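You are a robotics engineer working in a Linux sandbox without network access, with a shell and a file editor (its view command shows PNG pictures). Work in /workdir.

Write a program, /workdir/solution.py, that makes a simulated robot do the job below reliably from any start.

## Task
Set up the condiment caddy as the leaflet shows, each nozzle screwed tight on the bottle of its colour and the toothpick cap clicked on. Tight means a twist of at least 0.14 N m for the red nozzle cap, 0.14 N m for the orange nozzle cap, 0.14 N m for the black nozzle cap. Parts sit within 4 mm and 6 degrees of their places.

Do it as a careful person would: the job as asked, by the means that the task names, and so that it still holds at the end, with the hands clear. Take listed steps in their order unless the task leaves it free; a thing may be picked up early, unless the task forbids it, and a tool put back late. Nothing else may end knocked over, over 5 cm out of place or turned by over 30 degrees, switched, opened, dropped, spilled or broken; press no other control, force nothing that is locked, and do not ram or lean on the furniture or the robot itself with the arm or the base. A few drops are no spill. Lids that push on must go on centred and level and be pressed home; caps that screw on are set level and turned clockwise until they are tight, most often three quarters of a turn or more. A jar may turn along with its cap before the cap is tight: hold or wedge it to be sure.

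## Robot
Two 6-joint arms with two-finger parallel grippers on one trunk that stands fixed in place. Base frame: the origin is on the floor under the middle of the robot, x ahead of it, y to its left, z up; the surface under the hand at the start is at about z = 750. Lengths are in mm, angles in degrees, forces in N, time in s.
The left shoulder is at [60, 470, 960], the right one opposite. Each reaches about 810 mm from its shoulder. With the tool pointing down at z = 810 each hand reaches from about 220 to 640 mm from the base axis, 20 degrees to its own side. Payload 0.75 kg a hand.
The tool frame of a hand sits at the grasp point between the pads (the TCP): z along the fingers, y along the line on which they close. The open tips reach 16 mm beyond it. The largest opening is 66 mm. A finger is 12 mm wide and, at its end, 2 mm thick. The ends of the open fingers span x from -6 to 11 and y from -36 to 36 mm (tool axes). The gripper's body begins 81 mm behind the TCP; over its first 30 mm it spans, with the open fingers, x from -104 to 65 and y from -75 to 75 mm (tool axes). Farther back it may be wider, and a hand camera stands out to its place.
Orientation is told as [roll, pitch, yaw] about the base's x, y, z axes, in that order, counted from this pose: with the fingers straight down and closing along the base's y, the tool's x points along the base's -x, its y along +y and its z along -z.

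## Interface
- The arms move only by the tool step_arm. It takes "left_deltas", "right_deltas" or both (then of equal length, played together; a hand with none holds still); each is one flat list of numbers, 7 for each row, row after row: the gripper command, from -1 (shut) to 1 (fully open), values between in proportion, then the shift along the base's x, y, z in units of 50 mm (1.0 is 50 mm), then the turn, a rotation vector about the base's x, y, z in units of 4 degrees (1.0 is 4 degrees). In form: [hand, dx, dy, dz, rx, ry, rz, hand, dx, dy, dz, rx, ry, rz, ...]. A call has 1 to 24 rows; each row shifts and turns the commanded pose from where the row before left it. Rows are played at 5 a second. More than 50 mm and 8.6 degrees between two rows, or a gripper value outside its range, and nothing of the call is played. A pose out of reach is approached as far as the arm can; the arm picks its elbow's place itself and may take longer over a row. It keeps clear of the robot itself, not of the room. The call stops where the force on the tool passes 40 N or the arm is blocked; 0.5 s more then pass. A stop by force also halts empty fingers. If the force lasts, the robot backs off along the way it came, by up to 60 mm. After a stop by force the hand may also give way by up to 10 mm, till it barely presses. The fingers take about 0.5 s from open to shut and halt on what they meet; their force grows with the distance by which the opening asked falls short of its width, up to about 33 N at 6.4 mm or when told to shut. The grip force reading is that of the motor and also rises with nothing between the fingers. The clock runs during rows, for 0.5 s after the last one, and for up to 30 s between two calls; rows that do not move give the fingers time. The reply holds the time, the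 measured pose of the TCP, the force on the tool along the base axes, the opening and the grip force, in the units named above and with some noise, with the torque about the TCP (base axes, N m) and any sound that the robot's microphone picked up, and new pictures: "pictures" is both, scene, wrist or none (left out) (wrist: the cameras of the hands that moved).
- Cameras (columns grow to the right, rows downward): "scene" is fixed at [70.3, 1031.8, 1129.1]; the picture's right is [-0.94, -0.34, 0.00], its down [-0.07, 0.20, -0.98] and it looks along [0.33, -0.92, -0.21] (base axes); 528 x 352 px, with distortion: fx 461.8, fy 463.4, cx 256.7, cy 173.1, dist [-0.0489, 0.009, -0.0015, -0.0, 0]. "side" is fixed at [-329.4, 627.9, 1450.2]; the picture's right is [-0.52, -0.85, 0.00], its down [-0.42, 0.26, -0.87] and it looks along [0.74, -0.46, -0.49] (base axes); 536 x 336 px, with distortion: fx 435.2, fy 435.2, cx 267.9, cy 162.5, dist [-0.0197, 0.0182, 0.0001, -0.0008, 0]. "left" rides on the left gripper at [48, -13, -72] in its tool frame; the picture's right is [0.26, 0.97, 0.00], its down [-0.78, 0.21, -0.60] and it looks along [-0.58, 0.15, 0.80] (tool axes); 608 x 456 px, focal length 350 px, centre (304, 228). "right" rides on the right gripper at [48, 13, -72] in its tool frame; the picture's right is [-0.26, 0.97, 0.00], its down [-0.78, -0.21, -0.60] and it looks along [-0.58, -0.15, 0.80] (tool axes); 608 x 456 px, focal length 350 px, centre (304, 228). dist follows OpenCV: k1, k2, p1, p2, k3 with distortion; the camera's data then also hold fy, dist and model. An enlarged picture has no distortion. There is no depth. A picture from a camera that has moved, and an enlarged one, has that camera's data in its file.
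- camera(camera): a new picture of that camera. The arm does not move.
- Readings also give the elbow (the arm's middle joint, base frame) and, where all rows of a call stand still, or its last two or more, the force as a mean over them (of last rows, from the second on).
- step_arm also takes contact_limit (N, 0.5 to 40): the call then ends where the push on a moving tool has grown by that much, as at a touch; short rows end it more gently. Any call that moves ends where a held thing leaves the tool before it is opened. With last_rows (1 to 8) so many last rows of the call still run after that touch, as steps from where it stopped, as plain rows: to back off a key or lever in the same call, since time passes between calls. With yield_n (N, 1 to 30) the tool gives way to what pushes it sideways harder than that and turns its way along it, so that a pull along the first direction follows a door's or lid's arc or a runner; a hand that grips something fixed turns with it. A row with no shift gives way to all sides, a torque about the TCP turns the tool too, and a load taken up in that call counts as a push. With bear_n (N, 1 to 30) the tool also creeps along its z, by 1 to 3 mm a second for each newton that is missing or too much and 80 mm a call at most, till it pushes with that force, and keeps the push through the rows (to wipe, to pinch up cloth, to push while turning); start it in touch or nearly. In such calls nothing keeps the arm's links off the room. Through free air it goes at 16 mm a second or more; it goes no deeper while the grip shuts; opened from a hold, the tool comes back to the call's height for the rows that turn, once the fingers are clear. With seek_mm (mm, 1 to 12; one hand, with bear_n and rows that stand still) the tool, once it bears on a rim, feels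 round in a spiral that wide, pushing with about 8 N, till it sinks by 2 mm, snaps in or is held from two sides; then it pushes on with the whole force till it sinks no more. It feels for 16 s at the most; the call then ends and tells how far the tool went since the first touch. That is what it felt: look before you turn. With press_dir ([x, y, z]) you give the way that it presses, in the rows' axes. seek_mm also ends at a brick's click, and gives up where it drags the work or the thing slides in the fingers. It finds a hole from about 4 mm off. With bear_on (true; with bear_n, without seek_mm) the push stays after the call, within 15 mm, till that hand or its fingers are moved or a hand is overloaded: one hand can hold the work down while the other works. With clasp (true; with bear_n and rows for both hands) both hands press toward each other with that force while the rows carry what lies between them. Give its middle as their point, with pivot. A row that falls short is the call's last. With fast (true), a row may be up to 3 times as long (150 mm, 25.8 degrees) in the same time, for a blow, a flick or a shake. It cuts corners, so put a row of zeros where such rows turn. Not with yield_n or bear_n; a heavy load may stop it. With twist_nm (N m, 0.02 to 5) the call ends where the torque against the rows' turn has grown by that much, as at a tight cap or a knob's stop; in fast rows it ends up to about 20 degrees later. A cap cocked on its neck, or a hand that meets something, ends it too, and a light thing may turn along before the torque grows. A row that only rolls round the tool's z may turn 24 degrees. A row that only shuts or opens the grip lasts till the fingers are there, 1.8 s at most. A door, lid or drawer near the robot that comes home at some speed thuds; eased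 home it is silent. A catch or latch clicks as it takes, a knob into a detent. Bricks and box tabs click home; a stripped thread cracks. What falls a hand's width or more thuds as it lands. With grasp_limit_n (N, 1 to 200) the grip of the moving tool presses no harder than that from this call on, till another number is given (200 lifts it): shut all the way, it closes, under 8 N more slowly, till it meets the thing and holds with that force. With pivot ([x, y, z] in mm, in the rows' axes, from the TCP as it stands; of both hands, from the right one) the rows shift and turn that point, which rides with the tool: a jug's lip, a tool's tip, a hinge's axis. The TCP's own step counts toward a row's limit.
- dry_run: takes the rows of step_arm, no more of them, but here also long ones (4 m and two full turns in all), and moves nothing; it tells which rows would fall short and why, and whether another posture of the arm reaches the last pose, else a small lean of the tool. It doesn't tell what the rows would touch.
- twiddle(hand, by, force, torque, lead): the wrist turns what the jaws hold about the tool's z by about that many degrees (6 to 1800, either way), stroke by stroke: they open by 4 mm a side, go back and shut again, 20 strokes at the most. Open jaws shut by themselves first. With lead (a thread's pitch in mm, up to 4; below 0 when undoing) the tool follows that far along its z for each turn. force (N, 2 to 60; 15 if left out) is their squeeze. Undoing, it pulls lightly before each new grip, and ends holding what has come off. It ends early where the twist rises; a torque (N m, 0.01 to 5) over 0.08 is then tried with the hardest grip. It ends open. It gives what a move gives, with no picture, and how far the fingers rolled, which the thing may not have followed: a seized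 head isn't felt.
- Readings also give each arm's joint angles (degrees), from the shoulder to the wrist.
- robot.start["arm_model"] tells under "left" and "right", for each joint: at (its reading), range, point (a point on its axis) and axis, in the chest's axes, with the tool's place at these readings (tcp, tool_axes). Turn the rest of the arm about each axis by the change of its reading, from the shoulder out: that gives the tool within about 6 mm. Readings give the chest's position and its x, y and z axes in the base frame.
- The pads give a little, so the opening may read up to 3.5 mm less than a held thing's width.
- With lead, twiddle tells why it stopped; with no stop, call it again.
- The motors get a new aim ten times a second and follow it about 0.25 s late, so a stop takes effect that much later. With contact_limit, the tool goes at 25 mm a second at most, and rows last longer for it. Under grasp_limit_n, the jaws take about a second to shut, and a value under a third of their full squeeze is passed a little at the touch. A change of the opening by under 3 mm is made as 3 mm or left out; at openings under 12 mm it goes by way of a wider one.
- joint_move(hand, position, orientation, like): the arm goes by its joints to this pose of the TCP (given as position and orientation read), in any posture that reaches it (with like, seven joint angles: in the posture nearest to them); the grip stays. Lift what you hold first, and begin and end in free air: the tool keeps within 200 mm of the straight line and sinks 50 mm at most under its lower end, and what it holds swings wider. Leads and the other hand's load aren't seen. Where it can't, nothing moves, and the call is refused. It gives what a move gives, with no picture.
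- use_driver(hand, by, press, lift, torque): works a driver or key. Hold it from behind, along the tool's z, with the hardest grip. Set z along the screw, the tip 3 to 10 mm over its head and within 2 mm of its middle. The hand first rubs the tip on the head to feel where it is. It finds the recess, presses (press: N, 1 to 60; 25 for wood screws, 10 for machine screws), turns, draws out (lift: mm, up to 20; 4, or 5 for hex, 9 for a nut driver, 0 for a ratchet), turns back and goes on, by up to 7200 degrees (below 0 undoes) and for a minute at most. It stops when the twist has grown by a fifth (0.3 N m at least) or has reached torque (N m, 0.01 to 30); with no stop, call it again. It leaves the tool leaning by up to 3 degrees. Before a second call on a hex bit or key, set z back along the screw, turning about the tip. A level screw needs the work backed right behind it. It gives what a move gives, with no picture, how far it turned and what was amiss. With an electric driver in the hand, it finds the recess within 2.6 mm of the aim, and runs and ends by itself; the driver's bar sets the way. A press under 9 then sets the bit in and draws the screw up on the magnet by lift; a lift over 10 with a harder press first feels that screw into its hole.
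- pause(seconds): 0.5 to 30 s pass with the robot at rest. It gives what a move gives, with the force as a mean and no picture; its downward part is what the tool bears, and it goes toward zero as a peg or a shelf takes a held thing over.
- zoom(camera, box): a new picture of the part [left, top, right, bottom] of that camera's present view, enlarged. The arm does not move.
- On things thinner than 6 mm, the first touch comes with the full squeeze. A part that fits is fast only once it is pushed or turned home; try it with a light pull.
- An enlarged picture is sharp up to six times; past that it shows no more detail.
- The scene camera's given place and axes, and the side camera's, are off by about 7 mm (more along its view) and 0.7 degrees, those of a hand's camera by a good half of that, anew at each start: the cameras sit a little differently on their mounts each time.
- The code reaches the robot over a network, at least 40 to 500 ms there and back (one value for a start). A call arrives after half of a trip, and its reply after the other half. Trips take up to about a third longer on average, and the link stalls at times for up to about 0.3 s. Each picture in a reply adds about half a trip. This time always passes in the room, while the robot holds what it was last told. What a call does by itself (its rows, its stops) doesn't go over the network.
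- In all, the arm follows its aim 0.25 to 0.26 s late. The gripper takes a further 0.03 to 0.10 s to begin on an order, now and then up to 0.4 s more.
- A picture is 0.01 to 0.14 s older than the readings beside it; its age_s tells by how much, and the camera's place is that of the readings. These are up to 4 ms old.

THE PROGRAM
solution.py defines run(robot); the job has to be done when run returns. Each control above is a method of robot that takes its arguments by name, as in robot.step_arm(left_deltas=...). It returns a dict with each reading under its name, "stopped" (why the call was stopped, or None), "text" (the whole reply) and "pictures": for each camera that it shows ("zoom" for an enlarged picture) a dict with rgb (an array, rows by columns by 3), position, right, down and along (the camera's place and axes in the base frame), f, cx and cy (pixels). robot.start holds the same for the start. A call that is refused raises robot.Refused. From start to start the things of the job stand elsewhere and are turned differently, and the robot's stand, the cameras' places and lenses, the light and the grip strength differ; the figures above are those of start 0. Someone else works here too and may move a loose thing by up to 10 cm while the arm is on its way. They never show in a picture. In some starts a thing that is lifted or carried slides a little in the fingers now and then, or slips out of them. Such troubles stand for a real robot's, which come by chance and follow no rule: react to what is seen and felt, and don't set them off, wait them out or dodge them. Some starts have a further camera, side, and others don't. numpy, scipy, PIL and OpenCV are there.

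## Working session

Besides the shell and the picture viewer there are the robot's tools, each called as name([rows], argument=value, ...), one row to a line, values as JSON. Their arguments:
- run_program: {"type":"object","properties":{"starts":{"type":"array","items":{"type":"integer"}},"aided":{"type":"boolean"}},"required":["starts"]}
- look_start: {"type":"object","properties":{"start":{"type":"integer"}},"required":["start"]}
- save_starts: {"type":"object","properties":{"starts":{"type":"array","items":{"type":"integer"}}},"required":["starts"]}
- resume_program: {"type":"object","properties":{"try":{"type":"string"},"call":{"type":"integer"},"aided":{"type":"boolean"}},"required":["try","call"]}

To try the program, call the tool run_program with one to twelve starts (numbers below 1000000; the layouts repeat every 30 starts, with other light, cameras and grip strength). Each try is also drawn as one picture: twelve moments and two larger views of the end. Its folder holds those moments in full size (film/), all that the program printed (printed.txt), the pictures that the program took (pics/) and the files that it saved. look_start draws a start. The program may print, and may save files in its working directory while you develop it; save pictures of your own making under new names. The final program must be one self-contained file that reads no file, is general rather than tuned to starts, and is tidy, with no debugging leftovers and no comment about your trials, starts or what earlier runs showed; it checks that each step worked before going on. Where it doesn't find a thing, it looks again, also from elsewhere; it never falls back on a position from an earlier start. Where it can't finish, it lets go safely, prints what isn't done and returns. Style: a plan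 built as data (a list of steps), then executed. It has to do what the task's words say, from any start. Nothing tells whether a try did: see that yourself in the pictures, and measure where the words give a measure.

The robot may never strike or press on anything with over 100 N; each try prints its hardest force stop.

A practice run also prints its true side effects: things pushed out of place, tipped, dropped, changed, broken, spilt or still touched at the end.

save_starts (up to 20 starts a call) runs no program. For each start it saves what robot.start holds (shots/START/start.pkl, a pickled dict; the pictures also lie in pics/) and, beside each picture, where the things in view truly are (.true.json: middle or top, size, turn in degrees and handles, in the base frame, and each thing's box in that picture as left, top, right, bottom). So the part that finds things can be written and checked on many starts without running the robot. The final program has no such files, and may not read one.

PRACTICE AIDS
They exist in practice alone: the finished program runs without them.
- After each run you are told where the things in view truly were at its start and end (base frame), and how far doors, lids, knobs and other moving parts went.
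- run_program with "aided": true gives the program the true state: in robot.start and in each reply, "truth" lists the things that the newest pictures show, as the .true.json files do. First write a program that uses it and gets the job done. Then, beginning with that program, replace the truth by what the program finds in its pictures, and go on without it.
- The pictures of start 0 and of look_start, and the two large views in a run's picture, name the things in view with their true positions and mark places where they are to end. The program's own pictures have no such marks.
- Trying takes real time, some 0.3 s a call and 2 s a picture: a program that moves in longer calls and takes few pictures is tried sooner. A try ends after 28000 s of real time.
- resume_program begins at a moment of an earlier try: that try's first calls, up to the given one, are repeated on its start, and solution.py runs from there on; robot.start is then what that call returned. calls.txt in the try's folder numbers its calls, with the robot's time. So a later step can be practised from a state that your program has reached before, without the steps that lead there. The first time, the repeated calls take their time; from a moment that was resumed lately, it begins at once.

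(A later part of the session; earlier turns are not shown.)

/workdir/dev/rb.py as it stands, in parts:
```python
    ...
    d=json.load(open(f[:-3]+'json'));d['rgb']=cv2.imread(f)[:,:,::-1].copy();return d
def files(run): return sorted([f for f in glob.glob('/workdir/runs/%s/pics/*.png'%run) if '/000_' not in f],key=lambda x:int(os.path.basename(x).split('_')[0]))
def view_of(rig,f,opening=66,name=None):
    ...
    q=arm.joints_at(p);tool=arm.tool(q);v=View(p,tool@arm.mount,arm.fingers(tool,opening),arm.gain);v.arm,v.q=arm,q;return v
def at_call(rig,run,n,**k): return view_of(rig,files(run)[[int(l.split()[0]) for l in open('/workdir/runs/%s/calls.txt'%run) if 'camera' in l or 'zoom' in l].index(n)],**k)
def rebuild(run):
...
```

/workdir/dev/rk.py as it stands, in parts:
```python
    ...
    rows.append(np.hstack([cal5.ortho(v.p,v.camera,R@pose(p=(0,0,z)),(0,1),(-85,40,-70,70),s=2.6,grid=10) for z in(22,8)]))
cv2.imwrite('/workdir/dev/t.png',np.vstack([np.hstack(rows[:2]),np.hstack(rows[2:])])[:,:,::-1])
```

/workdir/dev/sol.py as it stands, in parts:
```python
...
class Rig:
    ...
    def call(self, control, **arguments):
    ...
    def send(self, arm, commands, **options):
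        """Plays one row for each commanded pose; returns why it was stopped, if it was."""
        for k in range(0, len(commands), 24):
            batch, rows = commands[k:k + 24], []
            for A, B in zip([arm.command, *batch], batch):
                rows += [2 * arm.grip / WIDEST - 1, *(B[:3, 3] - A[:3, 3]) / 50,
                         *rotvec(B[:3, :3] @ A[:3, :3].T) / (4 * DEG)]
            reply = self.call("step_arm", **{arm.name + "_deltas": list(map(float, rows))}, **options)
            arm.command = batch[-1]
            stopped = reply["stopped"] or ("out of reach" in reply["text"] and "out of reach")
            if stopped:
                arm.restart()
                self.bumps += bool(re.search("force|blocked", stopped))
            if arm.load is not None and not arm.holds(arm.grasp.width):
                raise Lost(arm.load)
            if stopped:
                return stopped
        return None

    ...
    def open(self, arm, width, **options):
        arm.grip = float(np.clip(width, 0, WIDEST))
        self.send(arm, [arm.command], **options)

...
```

```bash
cd /workdir && cat src/70_plan.py src/90_job.py
```

```text
# ---------------------------------------------------------------- choosing grasps

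STANDOFF = 50.0
STEEP = 75 * DEG  # a thing that is held at more than this angle to its axis cannot be stood up
TO_TAKE, TO_LEAVE = (20, 14, 9), (14, 9, 3)  # how much wider than a thing the fingers may open


@dataclass(eq=False)
class Grasp:
    """tool: the tool's pose in the thing's frame; point: where it holds the thing."""
    tool: np.ndarray
    point: np.ndarray
    width: float
    cost: float = 0.0

    @property
    def tilt(self):
        return angle(self.tool[:3, 2], -UP)


@dataclass
class Stance:
    """An arm with a grasp on a thing that is at a pose, its fingers opening so wide."""
    arm: Arm
    grasp: Grasp
    pose: np.ndarray
    opening: float
    cost: float

    @property
    def tool(self):
        return self.pose @ self.grasp.tool


def lying(thing):
    return bool(thing.pose[2, 2] < 0.7)


def grasps_of(rig, thing, fine):
    """Grasps that keep the hand clear of the thing itself and the fingertips above its foot."""
    itself = Obstacles([(part.shape, inverse(thing.pose) @ part.pose) for part in rig.riders(thing)])
    steepest, found = 180 if lying(thing) else 70, []
    grips = [grip for grip in (*thing.grips, *thing.rescues * (fine and lying(thing))) if fine or grip.cost < 2]
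    for grip, tilt in itertools.product(grips, range(-steepest, steepest + 1, 5 if fine else 10)):
        point, axes = np.array([grip.x, 0, grip.z]), rot(np.multiply(grip.turn, DEG)) @ tool_axes(0, tilt * DEG)
        for bite in np.arange(grip.bite, min(grip.bite, 3) - 0.1, -0.5):
            T = pose(axes, point) @ pose(p=(-PAD, 0, bite - TIP))
            centres, radii = hand_balls(T, grip.width + 10)
            gaps = itself.gaps(centres, radii, floor=False)
            if (gaps[:FINGERS_END].min() > 2 and gaps[FINGERS_END:].min() > 3
                    and (axes[2, 2] > -0.05 or centres[:6, 2].min() > 2.5)):
                found.append(Grasp(T, point, grip.width, grip.cost))
                break
    return found


def posture_cost(q):
    """Grows with a tilted tool, a stretched arm and joints near their ends."""
    _, wrist, T = chain(q)
    tilt = np.arccos(np.clip(-T[2, 2], -1, 1))
    room = np.minimum(q - JOINT_LOW, JOINT_HIGH - q)[3:] / DEG
    return (0.8 * (tilt / (50 * DEG)) ** 2 + max(0, norm(wrist) - LONGEST + 30) ** 2 / 900
            + (np.maximum(0, 1 - room / [50, 15, 35]) ** 2).sum() + 0.1 * abs(q[5]) + 0.1 * abs(q[3]))


def squeeze_cost(arm, q, opening, obstacles):
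    """Grows as the hand comes near other things; infinite if it would touch them."""
    centres, radii = arm.balls(q, opening)
    gaps = obstacles.gaps(centres, radii, floor=False)
    heights = centres[:, 2] - radii - TABLE + obstacles.leeway
    fingers, body = gaps[:FINGERS_END].min(), np.minimum(gaps, heights)[FINGERS_END:].min()
    if min(fingers, heights.min()) < 2 or body < 3:
        return np.inf
    return 2.5 * max(0, 1 - fingers / 9) ** 2 + 3 * max(0, 1 - body / 18) ** 2


def best_stance(arm, grasp, poses, obstacles, rise, spares):
    """The best of the poses for coming in with open fingers and for rising with the thing."""
    reachable, best = [], None
    for P in poses:
        T = P @ grasp.tool
        q = arm.joints(T) if T[2, 2] < 0.05 else None
        if q is not None:
            reachable.append((posture_cost(q) + grasp.cost, P, T, q))
    for cost, P, T, q in sorted(reachable, key=lambda item: item[0]):
        for spare, extra in zip(spares, (0, 0.3, 1)):
            if best is not None and cost + extra >= best.cost:
                break
            opening = min(WIDEST, grasp.width + spare)
            tight = squeeze_cost(arm, q, opening, obstacles)
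            if tight == np.inf or (best is not None and cost + extra + tight >= best.cost):
                continue
            ways = [(arm.joints(shifted(T, way * share)), width) for share in (0.3, 0.6, 1)
                    for way, width in ((-STANDOFF * T[:3, 2], opening), (rise * UP, grasp.width))]
            if any(way is None or abs(way - q).max() > 50 * DEG for way, _ in ways):
                break
            tight = max([tight] + [squeeze_cost(arm, way, width, obstacles) for way, width in ways])
            if tight < np.inf and (best is None or cost + extra + tight < best.cost):
                best = Stance(arm, grasp, P, opening, cost + extra + tight)
    return best


def stances(rig, thing, T, among, rise, spares=TO_TAKE, strain=0.0):
    """For each (arm, grasp) that can hold the thing at a pose, the best way to do so.

    With strain, the fingers meet the thing askew by that angle and turn it as they take it.
    """
    obstacles, variants, found = rig.obstacles(but=[thing]), thing.variants(T), {}
    for arm, grasp in among:
        poses = variants if not strain else [
            turned(P, rz(turn), apply(P, grasp.point)) for P in variants for turn in (strain, -strain)]
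        stance = best_stance(arm, grasp, poses, obstacles, rise, spares)
        if stance:
            stance.cost += strain / (3 * DEG)
            found[arm, grasp] = stance
    return found


def seats(rig, thing, among):
    return stances(rig, thing, thing.goal, among, thing.depth + 25, TO_LEAVE)


def lift_of(thing):
    """How far a thing is raised straight up to be free of what it stands in."""
    if near_seat(thing, thing.pose, 15):
        return max(30, thing.goal[2, 3] + thing.depth + 15 - thing.pose[2, 3])
    return 30


def cheapest(found, count=2):
    """Only the few best stances of each arm at each tilt."""
    groups = {}
    for arm, grasp in sorted(found, key=lambda key: found[key].cost):
        groups.setdefault((arm, round(grasp.tilt / (14 * DEG))), []).append((arm, grasp))
    return [key for group in groups.values() for key in group[:count]]


def free_spots(rig, thing, arms, count):
    """Roomy places on the table within reach of these arms."""
    spots = table_grid(rig.table[0] + 40, rig.table[1] - 40)[::2, ::2].reshape(-1, 3)
    room = rig.obstacles(but=[thing]).gaps(spots + 12 * UP, floor=False)
    room -= min(norm(thing.shape.high[:2]), 45)
    far = np.max([norm((spots - arm.shoulder)[:, :2]) for arm in arms], axis=0)
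    score = (np.minimum(room, 75) - 0.25 * np.maximum(far - 540, 0) - 0.4 * np.maximum(380 - far, 0)
             - 0.02 * norm(spots - thing.middle) - 999 * (room < 9))
    chosen = []
    for k in np.argsort(-score)[:2000]:
        if len(chosen) < count and room[k] >= 9 and all(norm(spots[k] - old) > 45 for old in chosen):
            chosen.append(spots[k])
    return chosen


def put_stance(rig, arm, thing, grasp, spot, rest, yaw=None):
    """How to set a thing down; one that rights itself may be let go while it still leans."""
    leans = [0.0]
    if rest[2, 2] > 0.9 and thing.topple and grasp.tilt > 45 * DEG:
        leans = thing.topple * np.array([0.3, 0.65, 1])
    hinge = unit(np.cross(grasp.tool[:3, 2], -UP))
    obstacles, best = rig.obstacles(but=[thing]), None
    for lean in leans:
        poses = [on_table(thing, P @ pose(rot(lean * hinge)))
                 for a in (np.arange(0, thing.period or 0.1, 15 * DEG) if yaw is None else [yaw])
                 for P in thing.variants(pose(rz(a), spot) @ rest)]
        stance = best_stance(arm, grasp, poses, obstacles, 25, TO_LEAVE)
        if stance and obstacles.gaps(apply(stance.pose, thing.shape.skin), floor=False).min() > 6:
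            stance.cost += 2 * lean ** 2
            best = stance if best is None or stance.cost < best.cost else best
    return best


def via_table(rig, thing, picks, places):
    """The best way to stand the thing on the table where the next transfer seats it."""
    best, takers = (np.inf, None), cheapest(places)
    givers = cheapest({key: picks[key] for key in picks if key[1].tilt <= 65 * DEG + thing.topple})
    for giver, taker in itertools.product(rig.arms, repeat=2):
        first, second = ([key for key in keys if key[0] is arm]
                         for keys, arm in ((givers, giver), (takers, taker)))
        for spot in free_spots(rig, thing, [giver, taker], 5) if first and second else ():
            for yaw in np.arange(0, thing.period or 0.1, 15 * DEG):
                onward = stances(rig, thing, pose(rz(yaw), spot), second, 30)
                rest = min([5.0 if lying(thing) else np.inf] + [
                    stance.cost + places[key].cost for key, stance in onward.items()])
                for key in first:
                    if picks[key].cost + rest < best[0]:
                        put = put_stance(rig, giver, thing, key[1], spot, np.eye(4), yaw)
                        if put and picks[key].cost + put.cost + rest < best[0]:
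                            best = picks[key].cost + put.cost + rest, (picks[key], put)
    return best


def turn_round(rig, thing, picks, grasps):
    """The best way to lay a lying thing down again so that it can be stood up."""
    best = (np.inf, None)
    rest = pose(ry(angle(rested(thing, thing.pose)[:3, 2], UP)), (-thing.shape.middle[2] / 3, 0, 0))
    raising = [grasp for grasp in grasps if grasp.tilt <= 55 * DEG + thing.topple]
    for arm in dict.fromkeys(key[0] for key in picks):
        for spot, yaw in itertools.product(free_spots(rig, thing, [arm], 3), np.arange(12) * 30 * DEG):
            laid = on_table(thing, pose(rz(yaw), spot) @ rest)
            onward = stances(rig, thing, laid, [(arm, grasp) for grasp in raising[::2]], 30)
            for key in cheapest(picks, 1) if onward else ():
                cost = 8 + picks[key].cost + min(stance.cost for stance in onward.values())
                if key[0] is arm and cost < best[0]:
                    put = put_stance(rig, arm, thing, key[1], spot, rest, yaw)
                    if put and cost + put.cost < best[0]:
                        best = cost + put.cost, (picks[key], put)
    return best


def hands_apart(first, second):
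    """The least space between two hands that are both on a thing."""
    (a, ra), (b, rb) = (hand_balls(grasp.tool, grasp.width + 16) for grasp in (first, second))
    return (cdist(a, b) - ra[:, None] - rb).min()


def meeting(thing, giver, given, taker, taken, obstacles, nearest):
    """The best place in the air for two hands to hold a thing, pointing at each other."""
    anyhow = thing.topple is None or given.tilt > STEEP
    across = given.tool[:3, 2] - taken.tool[:3, 2]
    down = given.tool[:3, 2] + taken.tool[:3, 2] - (0.01, 0, 0.2) if anyhow else -UP
    down = unit(down - across * (across @ down) / (across @ across) * anyhow)
    across = unit(across - down * (across @ down))
    inward = np.array([0, -giver.side, 0])
    square = (np.array([inward, -UP, np.cross(inward, -UP)]).T
              @ np.array([across, down, np.cross(across, down)]))
    best = None
    for x, z, roll in itertools.product((nearest, nearest + 70), (900, 960, 1030), (0, -25, -50)):
        R = ry(roll * DEG * anyhow) @ square
        P, cost = pose(R, np.array([x, 0, z]) - R @ (given.point + taken.point) / 2), 0.0
        for arm, T in ((giver, P @ given.tool), (taker, P @ taken.tool)):
            q, away = arm.joints(T), arm.joints(shifted(T, -STANDOFF * T[:3, 2]))
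            if q is None or away is None:
                break
            cost += 0.5 * posture_cost(q) + squeeze_cost(arm, q, WIDEST, obstacles)
        else:
            if cost < (best.cost if best else np.inf):
                best = Stance(taker, taken, P, min(WIDEST, taken.width + 20), cost)
    return best


def via_hands(rig, thing, picks, places):
    """The best way to pass the thing to the other hand."""
    best, obstacles, tried = (np.inf, None), rig.obstacles(but=[thing]), 0
    nearest = max(330, rig.table[0][0] + 80)
    pairs = [(pick.cost + place.cost, pick, place) for pick in picks.values()
             for place in places.values() if pick.arm is not place.arm]
    for cost, pick, place in sorted(pairs, key=lambda pair: pair[0])[:2500]:
        if cost + 1 >= best[0] or tried > 60:
            break
        for variant in thing.variants(np.eye(4))[::1 if thing.period else 6]:
            grasp = place.grasp
            taken = Grasp(variant @ grasp.tool, apply(variant, grasp.point), grasp.width)
            apart = hands_apart(pick.grasp, taken)
            total = cost + 4 * max(0, 1 - apart / 25) ** 2
            if apart >= 9 and total + 1 < best[0]:
                tried += 1
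                meet = meeting(thing, pick.arm, pick.grasp, place.arm, taken, obstacles, nearest)
                if meet and total + meet.cost < best[0] and obstacles.gaps(
                        apply(meet.pose, thing.shape.skin)).min() > 25:
                    best = total + meet.cost, (pick, meet)
    return best


def righting(rig, thing, picks, grasps):
    """The best way to pass a fallen thing to a hand that can then hold it upright."""
    upright = {(arm, grasp): Stance(arm, grasp, thing.goal, WIDEST, 3 + grasp.cost + grasp.tilt ** 2)
               for arm in rig.arms for grasp in grasps[::2] if grasp.tilt < 46 * DEG}
    return via_hands(rig, thing, {key: picks[key] for key in picks if key[1].tilt > STEEP}, upright)


def ways_on(rig, thing, picks, places, grasps):
    """The ways to go on from these picks: (cost, "seat" | "table" | "hands", pick, where to)."""
    ways = [(picks[key].cost + places[key].cost, "seat", picks[key], places[key])
            for key in picks if key in places]
    stands, fallen = thing.topple is not None, lying(thing)
    detours = ([("table", via_table, places)] * stands + [("table", turn_round, grasps)] * (stands and fallen)
               + [("hands", via_hands, places)] + [("hands", righting, grasps)] * fallen)
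    for rank, (kind, detour, onward) in enumerate(detours):
        if min([way[0] for way in ways], default=np.inf) > 5 + 7 * rank:
            cost, found = detour(rig, thing, picks, onward)
            if found:
                ways.append((cost + 2 + 2 * rank, kind, *found))
    return ways


def insist(plan, rig, *subject, most=3):
    """Plans with the usual margins or, failing that, with ones that are smaller by so much at most."""
    for leeway in np.arange(0, most + 1, 1.5):
        with rig.lenient(leeway) if leeway else contextlib.nullcontext():
            found = plan(rig, *subject)
        if found:
            return found
    return None


def racked(rig):
    """The things that stand in the rack."""
    rack = rig.things["rack"]
    return [thing for thing in (rig.things["handle"], rig.things["card"])
            if thing.pose is not None and rack.pose is not None and not rig.holder(thing)
            and not lying(thing) and norm(thing.pose[:3, 3] - rack.middle) < 45]


def handy(rig, thing):
    """Whether a hand can take a thing squarely and with ease."""
    among = itertools.product(rig.arms, grasps_of(rig, thing, False))
    return any(stance.cost < 3 for stance in stances(rig, thing, thing.pose, among, 30).values())


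def shift_rack(rig, T):
    """Notes a new pose of the rack, and so of what stands in it."""
< truncated lines 311-324 >
...nt = thing.variants(thing.pose)[0], thing.grips[0].z * UP
    return [(arm, Grasp(inverse(frame) @ pose(axes, apply(frame, point) + rise * UP)
                        @ pose(p=(-PAD, 0, 4 - TIP)), point, 52, rise / 4))
            for arm, turn, tilt, (spin, rise) in itertools.product(
                rig.arms, range(-20, 21, 10), range(30, 66, 5), [(0, 0), (0, 4), (0, 8), (-25, 9), (25, 9)])
            for azimuth in [heading(thing.middle - arm.shoulder) + turn * DEG]
            for axes in [tool_axes(azimuth, tilt * DEG, 0, spin * DEG)]]


def plan_slide(rig, thing, goals):
    """The first of these poses to which a thing can be slid, and how to hold it; else None."""
    parts = [thing, *racked(rig) * (thing.shape is RACK)]
    obstacles = rig.obstacles(but=parts)
    skin = np.vstack([apply(part.pose, part.shape.skin) for part in parts])
    holds = stances(rig, thing, thing.pose, slide_grasps(rig, thing), 0).values()
    for goal in goals:
        best = (np.inf, None)
        for stance in holds:
            arm, T = stance.arm, goal @ inverse(thing.pose) @ stance.tool
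            path = straight(arm, stance.tool, T, 20)
            if path and straight(arm, T, shifted(T, -STANDOFF * T[:3, 2])):
                cost = stance.cost + max(
                    posture_cost(q) + squeeze_cost(arm, q, WIDEST, obstacles) for q in path)
                swept = np.vstack([apply(arm.tool(q) @ inverse(stance.tool), skin) for q in path])
                if cost < best[0] and obstacles.gaps(swept, floor=False).min() > 8:
                    best = cost, stance
        if best[1]:
            return goal, best[1]
    return None


def nearer_places(rig, thing):
    """Poses on the table near a thing, those with most room and nearest to an arm first."""
    shifts = np.vstack([ring(0, length)[::2] for length in (40, 80, 120, 160)])
    spots = (thing.middle + shifts) * (1 - UP) + (TABLE + 12) * UP
    room = np.minimum(rig.obstacles(but=[thing]).gaps(spots, floor=False), rig.inside_table(spots))
    far = np.min([norm((spots - arm.shoulder)[:, :2]) for arm in rig.arms], axis=0)
    return [shifted(thing.pose, shifts[k]) for k in np.argsort(far - np.minimum(room, 80))[:50]]


def nearer_rack(rig):
    """The least shift and turn of the rack that makes its things handy; None if there is none."""
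    rack = rig.things["rack"]
    start, middle = rack.pose, rack.middle
    inward = min(((arm.shoulder - middle) * (1 - UP) for arm in rig.arms), key=norm)
    for shift, turn in sorted(itertools.product(range(20, 200, 20), (0, -20, 20, -40, 40)),
                              key=lambda move: move[0] + 1.6 * abs(move[1])):
        goal = shifted(turned(start, rz(turn * DEG), middle), shift * unit(inward))
        shift_rack(rig, shifted(goal, -10 * unit(inward)))
        good = all(handy(rig, thing) for thing in racked(rig))
        shift_rack(rig, start)
        if good and plan_slide(rig, rack, [goal]):
            return goal
    return None


def plan_transfer(rig, thing):
    """The best next move for a thing; awkward grasps are tried only if plain ones fail."""
    ways, strains = [], () if thing in racked(rig) else (8, 15, 22, 30, 40, 50, 62)
    for level, strain in enumerate((0, 0, *strains)):
        if level < 2:
            grasps = grasps_of(rig, thing, level > 0)
            everyone = list(itertools.product(rig.arms, grasps))
            places = seats(rig, thing, everyone)
        picks = stances(rig, thing, thing.pose, everyone, lift_of(thing), TO_TAKE, strain * DEG)
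        ways += ways_on(rig, thing, picks, places, grasps)
        if ways and min(way[0] for way in ways) < 9 + 2.5 * level:
            break
    return min(ways, key=lambda way: way[0], default=None)


def seatable(rig, thing):
    """Whether any hand that held a thing would have room to seat it."""
    return bool(seats(rig, thing, itertools.product(rig.arms, grasps_of(rig, thing, True))))


def plan_pick(rig, thing):
    """Some way to pick a thing up, whatever comes of it."""
    for fine, strain in [(False, 0), *((True, strain) for strain in (0, 15, 30, 45, 62))]:
        everyone = itertools.product(rig.arms, grasps_of(rig, thing, fine))
        picks = stances(rig, thing, thing.pose, everyone, lift_of(thing), TO_TAKE, strain * DEG)
        if picks or (fine and thing in racked(rig)):
            return min(picks.values(), key=lambda stance: stance.cost, default=None)
    return None


def hemmed_in(rig, thing, earlier):
    """Whether a hand could hardly pick a loose thing up once these others are in their seats."""
    if not thing.grips or thing in racked(rig):
        return False
    kept = {other: other.pose for other in earlier if other.grips and other.base.pose is not None}
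    for other in kept:
        other.pose = other.goal
    pick = insist(plan_pick, rig, thing)
    for other in kept:
        other.pose = kept[other]
    return pick is None or pick.cost > 11


def plan_onward(rig, arm):
    """The best next move for a thing as it really sits in a hand."""
    thing, key = arm.load, (arm, Grasp(inverse(arm.hold), arm.grasp.point, arm.grasp.width))
    picks = {key: Stance(*key, thing.pose, arm.opening, 0.0)}
    with rig.lenient(1.5):
        ways = [(place.cost, "seat", place) for place in seats(rig, thing, [key]).values()]
    for fine in (False, True):
        if min([way[0] for way in ways], default=np.inf) > 6 + 5 * fine:
            grasps = grasps_of(rig, thing, fine)
            places = seats(rig, thing, itertools.product(rig.arms, grasps))
            ways += [(cost + 2, kind, to) for cost, kind, _, to in ways_on(rig, thing, picks, places, grasps)]
    return min(ways, key=lambda way: way[0], default=None)


def plan_leaving(rig, arm):
    """Some way to leave what a hand holds on the table, standing or lying."""
    thing, grasp = arm.load, Grasp(inverse(arm.hold), arm.grasp.point, arm.grasp.width)
    rests = [np.eye(4), *(rest for rest in (*thing.rests, *thing.falls) if rest[2, 2] < 0.7),
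             pose(thing.pose[:3, :3], -thing.pose[:3, :3] @ thing.shape.middle)]
    spots = free_spots(rig, thing, rig.arms, 3) + free_spots(rig, thing, [arm], 6)
    ways = itertools.product(rests, spots, np.arange(12) * 30 * DEG)
    return next(filter(None, (put_stance(rig, arm, thing, grasp, spot, rest, yaw)
                              for rest, spot, yaw in ways)), None)


def best_order(rig, things):
    """The order in which the things, once seated, are least in the way of those that follow."""
    kept = {thing: thing.pose for thing in things}

    @functools.cache
    def cost(thing, before):
        for other in things:
            other.pose = other.goal if other in before else kept[other]
        if thing.shape is NOZZLE:
            return plan_strokes(rig, thing)[0]
        near = min(rig.arms, key=lambda arm: norm(arm.shoulder - thing.middle))
        grasps = [grasp for grasp in grasps_of(rig, thing, False) if grasp.tool[0, 2] >= 0]
        places = seats(rig, thing, itertools.product(rig.arms, grasps))
        return min([30] + [place.cost + 4 * (place.arm is not near) for place in places.values()])

    order = min(itertools.permutations(things), key=lambda order: sum(
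        cost(thing, frozenset(order[:k])) for k, thing in enumerate(order)))
    for thing in things:
        thing.pose = kept[thing]
    return order


def plan_strokes(rig, nozzle):
    """The arm and the arc of tool poses with which a nozzle is best turned clockwise."""
    best, obstacles, grip = (99.0, None, None), rig.obstacles(but=[nozzle]), nozzle.grips[0]
    point = nozzle.goal[:3, 3] + (grip.z - 3) * UP
    for arm, tilt in itertools.product(rig.arms, range(-40, 66, 5)):
        tools = [pose(tool_axes(a * DEG, tilt * DEG), point) @ pose(p=(-PAD, 0, grip.bite - TIP))
                 for a in heading(point - arm.shoulder) / DEG + 180 * (tilt < 0) + np.arange(90, -91, -10)]
        joints = [arm.joints(T) for T in tools]
        costs = [np.inf if q is None else posture_cost(q)
                 + squeeze_cost(arm, q, grip.width + 12, obstacles) for q in joints]
        for first, last in itertools.combinations(range(len(tools)), 2):
            if not 3 <= last - first <= 12 or max(costs[first:last + 1]) == np.inf:
                continue
            if abs(np.diff(joints[first:last + 1], axis=0)).max() > 25 * DEG:
                continue
            cost = max(costs[first:last + 1]) + 14 / (last - first)
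            if cost < best[0] and all(arm.joints(shifted(T, -STANDOFF * T[:3, 2])) is not None
                                      for T in (tools[first], tools[last])):
                best = cost, arm, tools[first:last + 1]
    return best


# ---------------------------------------------------------------- the job

PLAN = [  # the leaflet's steps; the things of one step may come in any order
    ("back row", ["pot", "cup", "tissue box"]),
    ("lid on the pot", ["lid"]),
    ("front row", ["red bottle", "orange bottle", "black bottle", "jar"]),
    ("nozzles screwed on", ["red nozzle", "orange nozzle", "black nozzle"]),
    ("cap clicked on", ["jar cap"]),
    ("handle in its slot", ["handle"]),
    ("table number in the handle", ["card"]),
    ("chopsticks in the cup", ["chopstick bundle"]),
    ("empty rack left where it stood", ["rack"])]


def withdraw(rig, arm):
    """Opens an empty hand and takes it up and away."""
    arm.load = None
    if arm.grip < arm.opening + 3:
        rig.open(arm, arm.opening + 14)
    for way in (-STANDOFF * arm.tool()[:3, 2], 60 * UP):
        T = shifted(arm.tool(arm.aim), way)
        if T[2, 3] < TABLE + 260 and straight(arm, arm.tool(arm.aim), T) and rig.glide(arm, T):
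            return


def carry_on(rig, arm):
    """Takes what a hand holds to its seat, to the other hand, or to the table for a new grasp."""
    way = insist(plan_onward, rig, arm)
    if way is None:
        return put_away(rig, arm)
    _, kind, stance = way
    {"seat": seat, "table": put, "hands": hand_over}[kind](rig, arm.load, stance)


def recover(rig, trouble, bumped):
    """Gets ready to go on after something went wrong."""
    rig.unknown = NOT_YET_SEEN if rig.table is None else []
    for arm in rig.arms:
        arm.push = np.zeros(6)
        if arm.load is None or not arm.holds(arm.grasp.width):
            withdraw(rig, arm)
    if isinstance(trouble, Lost) and not rig.holder(trouble.thing):
        rig.forget(trouble.thing)
    if bumped:
        take_stock(rig)


def done(thing):
    if thing.shape is RACK:
        return thing.taken_from is None or (
            thing.pose is not None and distance(thing, thing.pose, thing.taken_from) < 25)
    return thing.seated and thing.due and (thing.fastened or not thing.sink)


def advance(rig, thing):
    """Makes the next move toward having a thing in its seat, and fast there."""
    arm = rig.holder(thing)
    lost = [other for other in (*thing.bases, thing) if other.pose is None]
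    laden = [other for other in rig.arms if other.load not in (None, thing)]
    if laden:
        put_away(rig, laden[0])
    elif lost:
        locate(rig, lost[0])
    elif thing.shape is RACK:
        slide(rig, thing, [thing.taken_from])
    elif not thing.due:
        advance(rig, thing.base)
    elif thing.seated:
        (screw if thing.shape is NOZZLE else click)(rig, thing)
    elif arm is None:
        fetch(rig, thing)
    else:
        carry_on(rig, arm)


def persist(rig, action, finished, patience=6, most=25):
    """Repeats an action until it has had its effect, recovering from whatever goes wrong in between."""
    trouble, bumps, allowed = None, rig.bumps, rig.bumps + 3
    for _ in range(most):
        try:
            if trouble:
                bumped, bumps = rig.bumps > bumps, rig.bumps
                recover(rig, trouble, bumped)
            if finished() or patience == 0 or rig.bumps >= allowed:
                return
            trouble = None
            action()
        except Exception as latest:
            print(f"Trouble: {latest}.")
            trouble, patience = latest, max(patience - 1, 0)
            rig.troubles += 1


def free_hands(rig):
    for arm in rig.arms:
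        persist(rig, lambda: put_away(rig, arm), lambda: arm.load is None, 2)


def inspect(rig, things):
    """Looks over the caddy for whether the uppermost of these things still are in their seats."""
    things = [thing for thing in things if thing.seated and rig.riders(thing) == [thing]]
    views = views_around(rig, np.vstack([thing.dots(15) for thing in things]), 3, (280, 380)) if things else []
    for thing in things:
        if thing.pose is not None and thing.base.pose is not None:
            try:
                confirm(rig, views, thing)
            except Lost as lost:
                rig.forget(lost.thing)


def carry_out(rig, things):
    """Does one of the leaflet's steps."""
    things = [thing for thing in things if not done(thing)]
    if len(things) > 1 and all(thing.base.pose is not None and thing.pose is not None for thing in things):
        things = best_order(rig, things)
    for thing in things:
        if thing.due:
            persist(rig, lambda: advance(rig, thing), lambda: done(thing))
            free_hands(rig)


def draw_out(rig, thing):
    """Makes the next move toward having a thing in an open place on the table."""
    if rig.holder(thing):
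        return put_away(rig, rig.holder(thing))
    if thing.pose is None:
        return locate(rig, thing)
    stance = insist(plan_pick, rig, thing)
    if stance is None:
        return slide(rig, thing, nearer_places(rig, thing))
    take(rig, thing, stance)


def make_ready(rig, parts):
    """Draws out, while there still is room, any thing that the filled caddy would hem in."""
    for k, thing in enumerate(parts):
        def clear():
            return thing.pose is not None and not rig.holder(thing) and not hemmed_in(rig, thing, parts[:k])

        if thing.pose is not None:
            persist(rig, lambda: draw_out(rig, thing), clear, 4, 8)
            free_hands(rig)


def run(robot):
    rig = Rig(robot)
    steps = [(name, [rig.things[thing] for thing in things]) for name, things in PLAN]
    parts = [thing for _, things in steps for thing in things]
    persist(rig, lambda: look_round(rig), lambda: rig.table is not None, 3)
    for _ in range(3 if rig.table is not None else 0):
        make_ready(rig, [thing for thing in parts if not thing.seated])
        for _, things in steps:
            carry_out(rig, things)
        with contextlib.suppress(Trouble):
            inspect(rig, parts)
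        if all(map(done, parts)) or rig.troubles > 15:
            break
    for arm in rig.arms:
        with contextlib.suppress(Trouble):
            park(rig, arm)
    undone = [f"Not done: {name} ({thing.name})."
              for name, things in steps for thing in things if not done(thing)]
    print("\n".join(undone) or "The caddy is set up.")
```

```bash
cd /workdir && awk '$2>1021 && $2<1262' runs/039_start73/calls.txt | tr '\n' ';' | sed 's/step_arm/S/g; s/ s / /g' | cut -c1-3000; echo; ls runs/039_start73/film; ls runs/039_start73/pics | sed -n 1,8p; cat dev/rp.py | head -40
```

```text
572 1021.3 S;573 1022.3 S;574 1023.4 S;575 1025.2 S;576 1025.3 camera;577 1029.5 S;578 1034.9 S;579 1035.1 camera;580 1037.6 S;581 1037.7 camera;582 1039.5 S;583 1041.0 S;584 1043.0 S;585 1043.1 camera;586 1048.7 S;587 1049.7 S;588 1051.5 S;589 1051.7 camera;590 1053.1 S;591 1055.7 S;592 1058.5 S;593 1061.2 S;594 1062.4 S;595 1062.5 camera;596 1064.7 S;597 1065.9 S;598 1067.0 S;599 1068.8 S;600 1068.9 camera;601 1074.8 S;602 1075.9 S;603 1076.0 camera;604 1079.0 S;605 1079.1 camera;606 1080.8 S;607 1083.1 S;608 1084.1 S;609 1086.2 S;610 1086.3 camera;611 1091.8 S;612 1095.7 S;613 1095.8 camera;614 1096.0 zoom;615 1099.4 S;616 1099.5 camera;617 1102.1 S;618 1102.2 camera;619 1104.0 S;620 1105.1 S;621 1105.9 S;622 1106.9 S;623 1108.8 S;624 1112.0 S;625 1112.2 camera;626 1116.7 S;627 1118.3 S;628 1122.5 S;629 1122.7 camera;630 1122.9 zoom;631 1124.8 S;632 1127.4 S;633 1130.0 S;634 1132.8 S;635 1134.1 S;636 1135.5 S;637 1135.6 camera;638 1135.8 zoom;639 1137.3 S;640 1138.7 S;641 1140.5 S;642 1140.6 camera;643 1140.8 zoom;644 1144.5 S;645 1149.6 S;646 1149.7 camera;647 1152.6 S;648 1152.7 camera;649 1154.9 S;650 1157.2 S;651 1159.9 S;652 1161.7 S;653 1163.2 S;654 1164.7 S;655 1165.7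 S;656 1165.9 camera;657 1171.0 S;658 1171.1 camera;659 1174.2 S;660 1174.4 camera;661 1177.5 S;662 1177.6 camera;663 1182.0 S;664 1182.1 camera;665 1185.0 S;666 1185.2 camera;667 1189.2 S;668 1190.3 S;669 1190.4 camera;670 1194.0 S;671 1194.1 camera;672 1198.0 S;673 1198.1 camera;674 1201.2 S;675 1201.4 camera;676 1202.8 S;677 1206.5 S;678 1206.6 camera;679 1210.4 S;680 1210.5 camera;681 1215.0 S;682 1215.1 camera;683 1218.2 S;684 1227.0 S;685 1227.2 camera;686 1230.9 S;687 1231.1 camera;688 1234.2 S;689 1234.3 camera;690 1237.6 S;691 1242.6 S;692 1242.7 camera;693 1245.4 S;694 1245.5 camera;695 1259.8 S;

00_0s.png
01_62s.png
02_149s.png
03_235s.png
04_367s.png
05_571s.png
06_784s.png
07_1021s.png
08_1260s.png
09_1553s.png
10_1920s.png
11_2322s.png
000_left.json
000_left.png
000_right.json
000_right.png
000_scene.json
000_scene.png
000_side.json
000_side.png
"""offline replay of a run's pictures"""
import os,glob,re,json,pickle
os.chdir('/tmp')
from drops import *
def rig_at(run,n):
    ks=[int(f.split('ck_')[1][:-4]) for f in glob.glob('/workdir/runs/%s/ck_*.pkl'%run)];k=max(k for k in ks if k<=n)
    class R: start={};Refused=None
    return restore(R,run,k)
def pic(run,n):
    f=sorted([x for x in glob.glob('/workdir/runs/%s/pics/*.json'%run) if 'true' not in x and '/000_' not in x],key=lambda x:int(os.path.basename(x).split('_')[0]))[n-1];d=json.load(open(f));d['rgb']=cv2.imread(f[:-4]+'png')[:,:,::-1].copy();return f.split('_')[-1][:-5],d
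def view_at(rig,run,n,opening=32,arm=None):
    name,p=pic(run,n)
    if arm is None: arm=[a for a in rig.arms if a.name==name][0]
    q=arm.joints_at(p);tool=arm.tool(q);v=View(p,tool@arm.mount,arm.fingers(tool,opening),arm.gain);v.arm,v.q=arm,q;return v
def lines(run,pat):
    return [(int(l.split()[0]),l.rstrip()) for l in open('/workdir/runs/%s/log.txt'%run) if re.search(pat,l)]
```

```bash
cd /workdir && cat src/80_skills.py
```

```text
# ---------------------------------------------------------------- close looks

def least_support(thing):
    """The share of a thing's lines that a close view must show; on some things they are faint."""
    return {BUNDLE: 0.17, RACK: 0.2}.get(thing.shape, 0.27)


def slot_contrast(views, T):
    """How much darker the views show the ends of the handle's slot than its top beyond them."""
    points, contrasts = apply(T, box((-13, 13, -22, 22), [0], [HANDLE.high[2]])), []
    for view in views:
        (rgb,), (seen,) = view.colours(points[None])
        light = np.log(rgb.sum(axis=1) + 30)
        contrasts += list((light[2:] - light[:2])[seen[2:] & seen[:2]])
    return np.mean(contrasts or [0])


def sight(rig, views, thing, spread):
    """A thing's pose as close views show it; None if too little of it is in view."""
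    others, held = rig.placed([thing]), rig.holder(thing)
    slides = (0, -14, 14) if thing.shape is HANDLE and not (held or thing.seated) else (0,)
    for widening in (1, 3):
        found, *slid = (fit(views, thing.shape, thing.pose @ pose(p=(x, 0, 0)), spread * widening, others,
                            worth=14) for x in slides)
        if slid:
            found = max(found, *slid, key=lambda tried: tried.support + 0.15 * slot_contrast(views, tried.pose)
                        + 0.06 * (tried is found))
        if found.amount < 20 and widening == 1:
            return None
        share, count = painted(views, thing, found.pose, others)
        coloured = held or share > 0.1 or count < 0.5
        if found.support > (least_support(thing) if coloured else 0.4) + 0.03 * widening:
            return found.pose
    if not thing.confirmed:
        raise Lost(thing)
    return None


def sight_standing(rig, views, thing):
    """Looks at a thing that stands or lies; returns its pose as these views show it."""
    lean = (1.2 if thing.topple is None and not (thing.seated or lying(thing)) else 0.25) * DEG
    size = thing.shape.radius if lying(thing) else norm(thing.shape.high[:2])
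    yaw = np.clip(2.5 / size, 1 * DEG, 5 * DEG) * bool(thing.period or lying(thing))
    doubt = 0.5 if thing.seated else 1
    T = sight(rig, views, thing, freedom(3 * doubt, 1.2 * doubt, lean, yaw * doubt))
    if T is None:
        return thing.pose
    turn = rotvec(T[:3, :3] @ thing.pose[:3, :3].T)[2]
    shift = (apply(T, thing.shape.middle) - thing.middle) * (1 - UP)
    rig.move(thing, shifted(turned(thing.pose, rz(turn), thing.middle), shift))
    return T


def sight_load(rig, views, arm):
    """Measures how a thing sits in the fingers, in which it may have slid; tells whether it is seen."""
    thing, T, point = arm.load, arm.tool(), apply(arm.hold, arm.grasp.point)
    square = turned(arm.hold, swing(arm.hold[:3, :3] @ arm.grasp.tool[:3, 1], np.eye(3)[1]), point)
    rig.move(thing, T @ shifted(square, -point * [0, 1, 0]))
    turns = T[:3, :3] * np.array([1, 3.5, 1]) * DEG
    swings = np.cross(turns.T, thing.middle - apply(thing.pose, arm.grasp.point)).T
    spread = np.block([[T[:3, :3] * [2, 0.7, 2], swings], [np.zeros((3, 3)), turns]])
    others, down = rig.placed([thing]), unit(np.cross(T[:3, 1], np.cross(T[:3, 1], UP)) + T[:3, 2] / 5)
    found = fit(views, thing.shape, thing.pose, spread, others, worth=14)
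    edge_on = thing.shape in (HANDLE, CARD) and len(views) == 1
    if found.support < 0.55 and not edge_on:
        slips = [shifted(turned(thing.pose, rot(T[:3, 1] * turn * DEG), T[:3, 3]), drop * down)
                 for turn in (0, -18, 18, -36, 36) for drop in (0, -5, 12, 24)]
        tries = [fit(views, thing.shape, P, 2.2 * spread, others, worth=14) for P in slips]
        best = max(tries, key=lambda tried: tried.support * min(tried.amount, 20 + found.amount / 3))
        found = best if best.support > max(found.support + 0.15, 0.36) else found
    seen = found.support > least_support(thing) and found.amount > 20
    rig.move(thing, found.pose if seen else thing.pose)
    arm.hold = inverse(T) @ thing.pose
    return seen


def distance(thing, A, B):
    """How far any part of a thing is from one pose to another."""
    return norm(apply(A, thing.shape.corners) - apply(thing.nearest(B, A), thing.shape.corners)).max()


def watch(rig, worker):
    """Posts the other hand where it sees a hand's load from the side; returns it, or None."""
    arm, thing = rig.other(worker), worker.load
    points = np.vstack([thing.mouth, thing.dots()])
    blinds = Obstacles([*rig.room.items(), *rig.placed([thing])], worker.balls(worker.q, worker.opening))
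    own = unit((worker.tool() @ worker.mount)[:3, 3] - thing.middle)

    def merit(q):
        eye = (arm.tool(q) @ arm.mount)[:3, 3]
        way = unit(eye - thing.middle)
        rays = points + np.linspace(0.04, 0.9, 16)[:, None, None] * (eye - points)
        seen = (blinds.gaps(rays.reshape(-1, 3)).reshape(16, -1) > 0).all(axis=0)
        broadside = abs(way @ thing.pose[:3, 1]) if thing.period == np.pi else norm(way[:2])
        return ((0.3 + seen[:4].mean()) * (0.1 + seen[4:].mean()) * (0.2 + broadside)
                * (0.2 + norm(np.cross(way, own))))

    choices = viewpoints(rig, arm, thing.middle, (270, 400), 50, 1.25, 55) if arm.load is None else []
    for q in sorted(choices, key=merit)[:-4:-1]:
        arm.grip = WIDEST
        if rig.route(arm, q):
            rig.travel(arm, q, 6)
            return arm
    return None


def look_on(rig, arm, watcher, points):
    """The view of a hand at work, and its watcher's view of some points if it has one."""
    return [rig.snap(arm)] + ([rig.snap(watcher, points)] if watcher else [])


# ---------------------------------------------------------------- taking and leaving

def stand_off(rig, arm, T, distances=(90, 70, STANDOFF, 35, 20)):
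    """The farthest clear pose straight behind a tool pose."""
    obstacles = rig.obstacles()
    for length in distances:
        back = shifted(T, -length * T[:3, 2])
        path = straight(arm, T, back, 20)
        if path and min(rig.gap(arm, q, obstacles, arm.grip) for q in path[len(path) // 2:]) > (
                8 if length > STANDOFF else -5):
            return back
    raise Trouble(f"the {arm.name} hand has no room")


def close_in(rig, arm, thing, P, tool, sighting):
    """Brings open fingers onto a thing, looking at it on the way; None if it has moved.

    P is the thing's pose, in the one of its like turns to which the tool's pose refers.
    """
    expected = thing.pose
    relative = inverse(expected) @ P @ tool
    rig.travel(arm, arm.joints(stand_off(rig, arm, P @ tool), True))
    for length in (22, 0):
        arm.learn()
        T = sighting(rig, [rig.snap(arm)], thing) @ relative
        if distance(thing, thing.pose, expected) > 9:
            return None
        if length and rig.glide(arm, shifted(T, -length * T[:3, 2]), 70, 3):
            raise Trouble(f"the {arm.name} hand met something near the {thing.name}")
    rig.settle(arm, T, -10 * T[:3, 2], 1.8)
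    return T


def shut_on(rig, arm, thing, grasp, T):
    """Grips a thing with the tool near T, and notes how it sits in the fingers."""
    miss = apply(inverse(T), arm.tool()[:3, 3])
    rig.open(arm, 0, grasp_limit_n=200)
    if not arm.holds(grasp.width):
        raise Lost(thing)
    if not rig.holder(thing):
        thing.taken_from = thing.pose
    arm.load, arm.grasp, arm.hold = thing, grasp, shifted(inverse(grasp.tool), -miss * [1, 0, 1])
    thing.seated, thing.confirmed, thing.fastened, thing.turned = False, False, False, 0
    rig.move(thing, arm.tool() @ arm.hold)


def take(rig, thing, stance):
    """Picks a thing up."""
    arm, rise = stance.arm, lift_of(thing)
    park(rig, rig.other(arm))
    arm.grip = stance.opening
    T = close_in(rig, arm, thing, stance.pose, stance.grasp.tool, sight_standing)
    if T is None:
        return
    if stance.grasp.width > 50 and thing.shape is CARD:  # flat on the table: the fingertips feel for that
        rig.glide(arm, shifted(T, -3.5 * UP), 25, 1)
    shut_on(rig, arm, thing, stance.grasp, T)
    rig.glide(arm, shifted(T, rise * UP), 60, 2)
    arm.learn(0.7)
    sight_load(rig, [rig.snap(arm)], arm)


def let_go(rig, arm, opening, pressing=True):
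    """Opens the fingers without a jolt and draws them back."""
    arm.aim = arm.q if pressing else arm.aim
    arm.sense, arm.push = np.zeros(6), np.zeros(6)
    rig.play(arm, [arm.aim], 60)
    arm.load = None
    rig.open(arm, max(opening, arm.opening + 6))
    rig.glide(arm, stand_off(rig, arm, arm.tool(arm.aim), (STANDOFF, 35, 20, 10)), 60, 1)


def hover(rig, arm, T, rise):
    """Carries the load to above a tool pose."""
    park(rig, rig.other(arm))
    for height in (rise + 25, rise):
        q = arm.joints(shifted(T, height * UP), True)
        if q is not None:
            rig.travel(arm, q)
            arm.learn()
            return
    raise Trouble(f"the {arm.name} arm cannot reach")


def put(rig, thing, stance):
    """Sets a thing down on the table."""
    arm = stance.arm
    hover(rig, arm, stance.tool, 25)
    rig.glide(arm, shifted(stance.tool, 14 * UP), 60, 2)
    arm.learn()
    sight_load(rig, [rig.snap(arm)], arm)
    P = stance.tool @ arm.hold
    if stance.pose[2, 2] > 0.999:
        P = turned(P, swing(P[:3, 2], UP), P[:3, 3])
    rig.glide(arm, shifted(on_table(thing, P), -3.5 * UP) @ inverse(arm.hold), 25, 2)
    P = thing.pose
    if not lying(thing):
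        P = turned(P, swing(P[:3, 2], UP), min(apply(P, thing.shape.corners), key=lambda point: point[2]))
    let_go(rig, arm, stance.opening)
    rig.move(thing, on_table(thing, P))
    sight_standing(rig, [rig.snap(arm)], thing)


def put_away(rig, arm):
    stance = insist(plan_leaving, rig, arm)
    if stance is None:
        raise Trouble(f"no place is found to leave the {arm.load.name}")
    put(rig, arm.load, stance)


def slide(rig, thing, goals):
    """Slides a thing over the table, with what stands in it, to the first of these poses that it can."""
    goal, stance = insist(plan_slide, rig, thing, goals, most=7.5) or (None, None)
    if stance is None:
        raise Lost(thing, "cannot be got at")
    arm, is_rack = stance.arm, thing.shape is RACK
    park(rig, rig.other(arm))
    arm.grip = stance.opening
    T = close_in(rig, arm, thing, stance.pose, stance.grasp.tool, sight_standing)
    if T is None:
        return
    rig.open(arm, 0, grasp_limit_n=200 if is_rack else 12)
    if arm.opening < (24 if is_rack else 2):
        raise Lost(thing)
    if thing.taken_from is None:
        thing.taken_from = thing.pose
    before = arm.tool()
    rig.glide(arm, shifted(goal @ inverse(thing.pose) @ T, 2 * UP), 40, 2)
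    P = arm.tool() @ inverse(before) @ thing.pose
    if is_rack:
        shift_rack(rig, pose(rz(heading(P[:3, 0])), [*P[:2, 3], TABLE]))
    else:
        rig.move(thing, rested(thing, P))
    let_go(rig, arm, WIDEST)
    if is_rack:
        sight_standing(rig, [rig.snap(arm)], thing)
    else:
        rig.forget(thing)
        locate(rig, thing)


def fetch(rig, thing):
    """Picks a thing up, or first draws it, or the rack in which it stands, within better reach."""
    goal = nearer_rack(rig) if thing in racked(rig) and not handy(rig, thing) else None
    if goal is not None:
        return slide(rig, rig.things["rack"], [goal])
    if not insist(seatable, rig, thing):
        raise Trouble(f"there is no room to seat the {thing.name}")
    way = insist(plan_transfer, rig, thing)
    stance = way[2] if way else insist(plan_pick, rig, thing)
    if stance is None:
        return slide(rig, thing, nearer_places(rig, thing))
    take(rig, thing, stance)


def hand_over(rig, thing, stance):
    """Passes a thing to the other hand."""
    taker, giver = stance.arm, rig.other(stance.arm)
    park(rig, taker)
    q = giver.joints(stance.pose @ inverse(giver.hold), True)
    rig.travel(giver, q, 6)
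    sight_load(rig, look_on(rig, giver, watch(rig, giver), thing.dots()), giver)

    def sighting(rig, views, thing):
        seen = None
        with contextlib.suppress(Lost):
            seen = sight(rig, views, thing, freedom(2.5, 2.5, 1.2 * DEG, 1.2 * DEG))
        return thing.pose if seen is None else seen

    taker.grip = stance.opening
    T = close_in(rig, taker, thing, thing.pose, stance.grasp.tool, sighting)
    shut_on(rig, taker, thing, stance.grasp, T)
    let_go(rig, giver, giver.grasp.width + 22)
    park(rig, giver)
    sight_load(rig, [rig.snap(taker)], taker)


# ---------------------------------------------------------------- seating

def misfit(thing, base, T):
    """How far a pose is from the seat: sideways, upward, and as an angle."""
    local = inverse(base @ thing.seat) @ T
    return (norm(apply(local, thing.shape.middle)[:2]), local[2, 3],
            norm(rotvec(thing.nearest(local, np.eye(4))[:3, :3])))


def line_up(rig, arm, watcher, like):
    """Looks at the load and at its base; returns the tool pose that seats it, or None."""
    thing = arm.load
    views = look_on(rig, arm, watcher, thing.way_in)
    if not sight_load(rig, views, arm):
        return None
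    seat = sight_standing(rig, views, thing.base) @ thing.seat
    return thing.nearest(seat, like) @ inverse(arm.hold)


def height_over(arm, T):
    """How far the load is above where it would be with the tool at T."""
    return (arm.tool() @ arm.hold - T @ arm.hold)[2, 3]


def wiggle(rig, arm, T, reach, newtons=6):
    """Rubs the load round on what it rests on, over its seat, while pressing it down."""
    T = shifted(T, height_over(arm, T) * UP)
    point, twist = (T @ arm.hold)[:3, 3], reach / 200 * bool(arm.load.period)
    path = []
    for k, a in enumerate(np.arange(1, 17) * np.pi / 4):
        radius = reach * np.sin(np.pi * (k + 1) / 16) ** 0.5
        ripple = turned(T, rz(twist * np.sin(1.5 * a)), point)
        path += [arm.joints(shifted(ripple, [radius * np.cos(a), radius * np.sin(a), 0]), True)]
    if all(q is not None for q in path):
        arm.bear(arm.hold[:3, 3], newtons)
        rig.send(arm, [arm.command_for(q) for q in path])
        arm.push = np.zeros(6)


def lower(rig, arm, T, height, reaches):
    """Lowers the load toward a height over its seat; tells whether it got near that."""
    rig.glide(arm, shifted(T, height * UP), 35, 1)
    for reach in (*reaches, None):
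        if height_over(arm, T) < max(height + 4, 2):
            return True
        if reach:
            wiggle(rig, arm, T, reach)
    return False


def insert(rig, arm, watcher, T, like, allowance):
    """One try at lowering the load into its seat; returns the tool pose there if it got in."""
    thing, depth, snaps = arm.load, arm.load.depth, rig.snaps
    threaded, loosely = thing.shape is NOZZLE, thing.shape is BUNDLE
    room = 8 if threaded else 6
    rig.settle(arm, shifted(T, (depth + room) * UP), 10 * UP, thing.slack, arm.hold[:3, 3], room=room - 2)
    if lower(rig, arm, T, max(depth - 8, -2), (1.5, 2.5, 3.5)) and depth > 8:
        lower(rig, arm, T, 2 if loosely else -2, (1.0, 2.0))
    thing.fastened = thing.shape is JAR_CAP and rig.snaps > snaps
    if thing.fastened or (threaded and height_over(arm, T) < 3):
        return T
    T = line_up(rig, arm, watcher, like)
    if T is not None:
        aside, above, turn = misfit(thing, T @ arm.hold @ inverse(thing.seat), thing.pose)
        if (above < max(2.5, depth / 2 - 3) and aside < 3 + allowance + 4 * loosely
                and turn < (4 + allowance) * DEG):
            return T
    return None


def seat(rig, thing, stance):
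    """Lowers a thing into its seat and leaves it there."""
    arm, watcher, T, loosely = stance.arm, None, None, thing.shape is BUNDLE
    hover(rig, arm, stance.tool, thing.depth + 25)
    unseen = 0
    for attempt in range(7):
        over = thing.nearest(thing.goal, stance.pose) @ inverse(arm.hold)
        rig.glide(arm, shifted(over, (thing.depth + 18) * UP), 60, 2)
        arm.learn()
        if attempt == 6 or unseen == 3:
            if thing.topple is not None:
                put_away(rig, arm)
            raise Trouble(f"the {thing.name} does not go in")
        if watcher is None and (attempt or thing.topple is None):
            watcher = watch(rig, arm)
        T = line_up(rig, arm, watcher, stance.pose)
        unseen += T is None
        if T is not None and norm(T[:3, 3] - stance.tool[:3, 3]) > 20:
            raise Trouble(f"the {thing.name} or its seat has shifted")
        if T is not None:
            T = insert(rig, arm, watcher, T, stance.pose, attempt / 2)
        if T is not None:
            break
    if thing.shape is JAR_CAP and not thing.fastened:
        thing.fastened = press_home(rig, arm, arm.hold[:3, 3], (8, 12, 15, 18, 21))
    if loosely:
        rig.settle(arm, shifted(T, UP), 6 * UP, 1.2, arm.hold[:3, 3])
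    let_go(rig, arm, stance.opening, not loosely)
    rig.move(thing, shifted(thing.nearest(thing.goal, thing.pose), -thing.sink * thing.fastened * UP))
    confirm(rig, [] if loosely else look_on(rig, arm, watcher, thing.way_in), thing)


def check_seat(rig, views, thing):
    """Notes whether views show a thing in its seat."""
    base = sight_standing(rig, views, thing.base)
    T = sight(rig, views, thing, freedom(1.5, 2, 2 * DEG, 2 * DEG * bool(thing.period)))
    if T is None:
        T = base @ inverse(thing.base.pose) @ thing.pose
    aside, above, turn = misfit(thing, base, T)
    trust = 1.5 * thing.seated  # what was in its seat before gets the benefit of the doubt
    down = above < 3 + trust and turn < ((7.5 if thing.period else 5.5) + trust) * DEG
    thing.seated = down and aside < (2.7 if thing.shape is BUNDLE else 3.3) + trust
    T = thing.base.pose @ inverse(base) @ T
    if down:
        T = turned(T, swing(T[:3, 2], UP), apply(T, thing.shape.middle))
        T[2, 3] = np.clip(T[2, 3], thing.goal[2, 3] - thing.sink, thing.goal[2, 3])
    rig.move(thing, T)


def confirm(rig, views, thing):
    """Checks that a thing is in its seat; in doubt, with a second look from all round."""
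    expected, seated = thing.pose, thing.seated
    with contextlib.suppress(Lost):
        if views:
            check_seat(rig, views, thing)
            if thing.seated:
                return
    views, others = views_around(rig, np.vstack([thing.mouth] * 4 + [thing.dots()]), 2), rig.placed([thing])
    thing.seated = seated
    rig.move(thing, max(expected, thing.pose, key=lambda T: fit(
        views, thing.shape, T, freedom(1, 1, DEG), others).support))
    check_seat(rig, views, thing)
```

```bash
cd /workdir && cat > dev/pc.py <<'E'
"""pc.py RUN call... -> dev/t.png: montage of the pictures that these calls took (unaided runs)"""
import sys,glob,os,cv2,numpy as np
run=sys.argv[1]
fs=sorted([f for f in glob.glob('/workdir/runs/%s/pics/*.png'%run) if '/000_' not in f],key=lambda x:int(os.path.basename(x).split('_')[0]))
calls=[int(l.split()[0]) for l in open('/workdir/runs/%s/calls.txt'%run) if 'camera' in l or 'zoom' in l]
ims=[]
for a in sys.argv[2:]:
    f=fs[calls.index(int(a))];im=cv2.resize(cv2.imread(f),(608,456));cv2.putText(im,a+' '+f.split('_')[-1][:-4],(5,22),0,0.7,(0,255,255),2);ims.append(im)
n=3 if len(ims)>4 else 2
while len(ims)%n: ims.append(np.zeros_like(ims[0]))
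cv2.imwrite('/workdir/dev/t.png',np.vstack([np.hstack(ims[i:i+n]) for i in range(0,len(ims),n)]))
E
python3 dev/pc.py 039_start73 603 605 610 646 648 656 658 660 662
```

```text
(no output)
```

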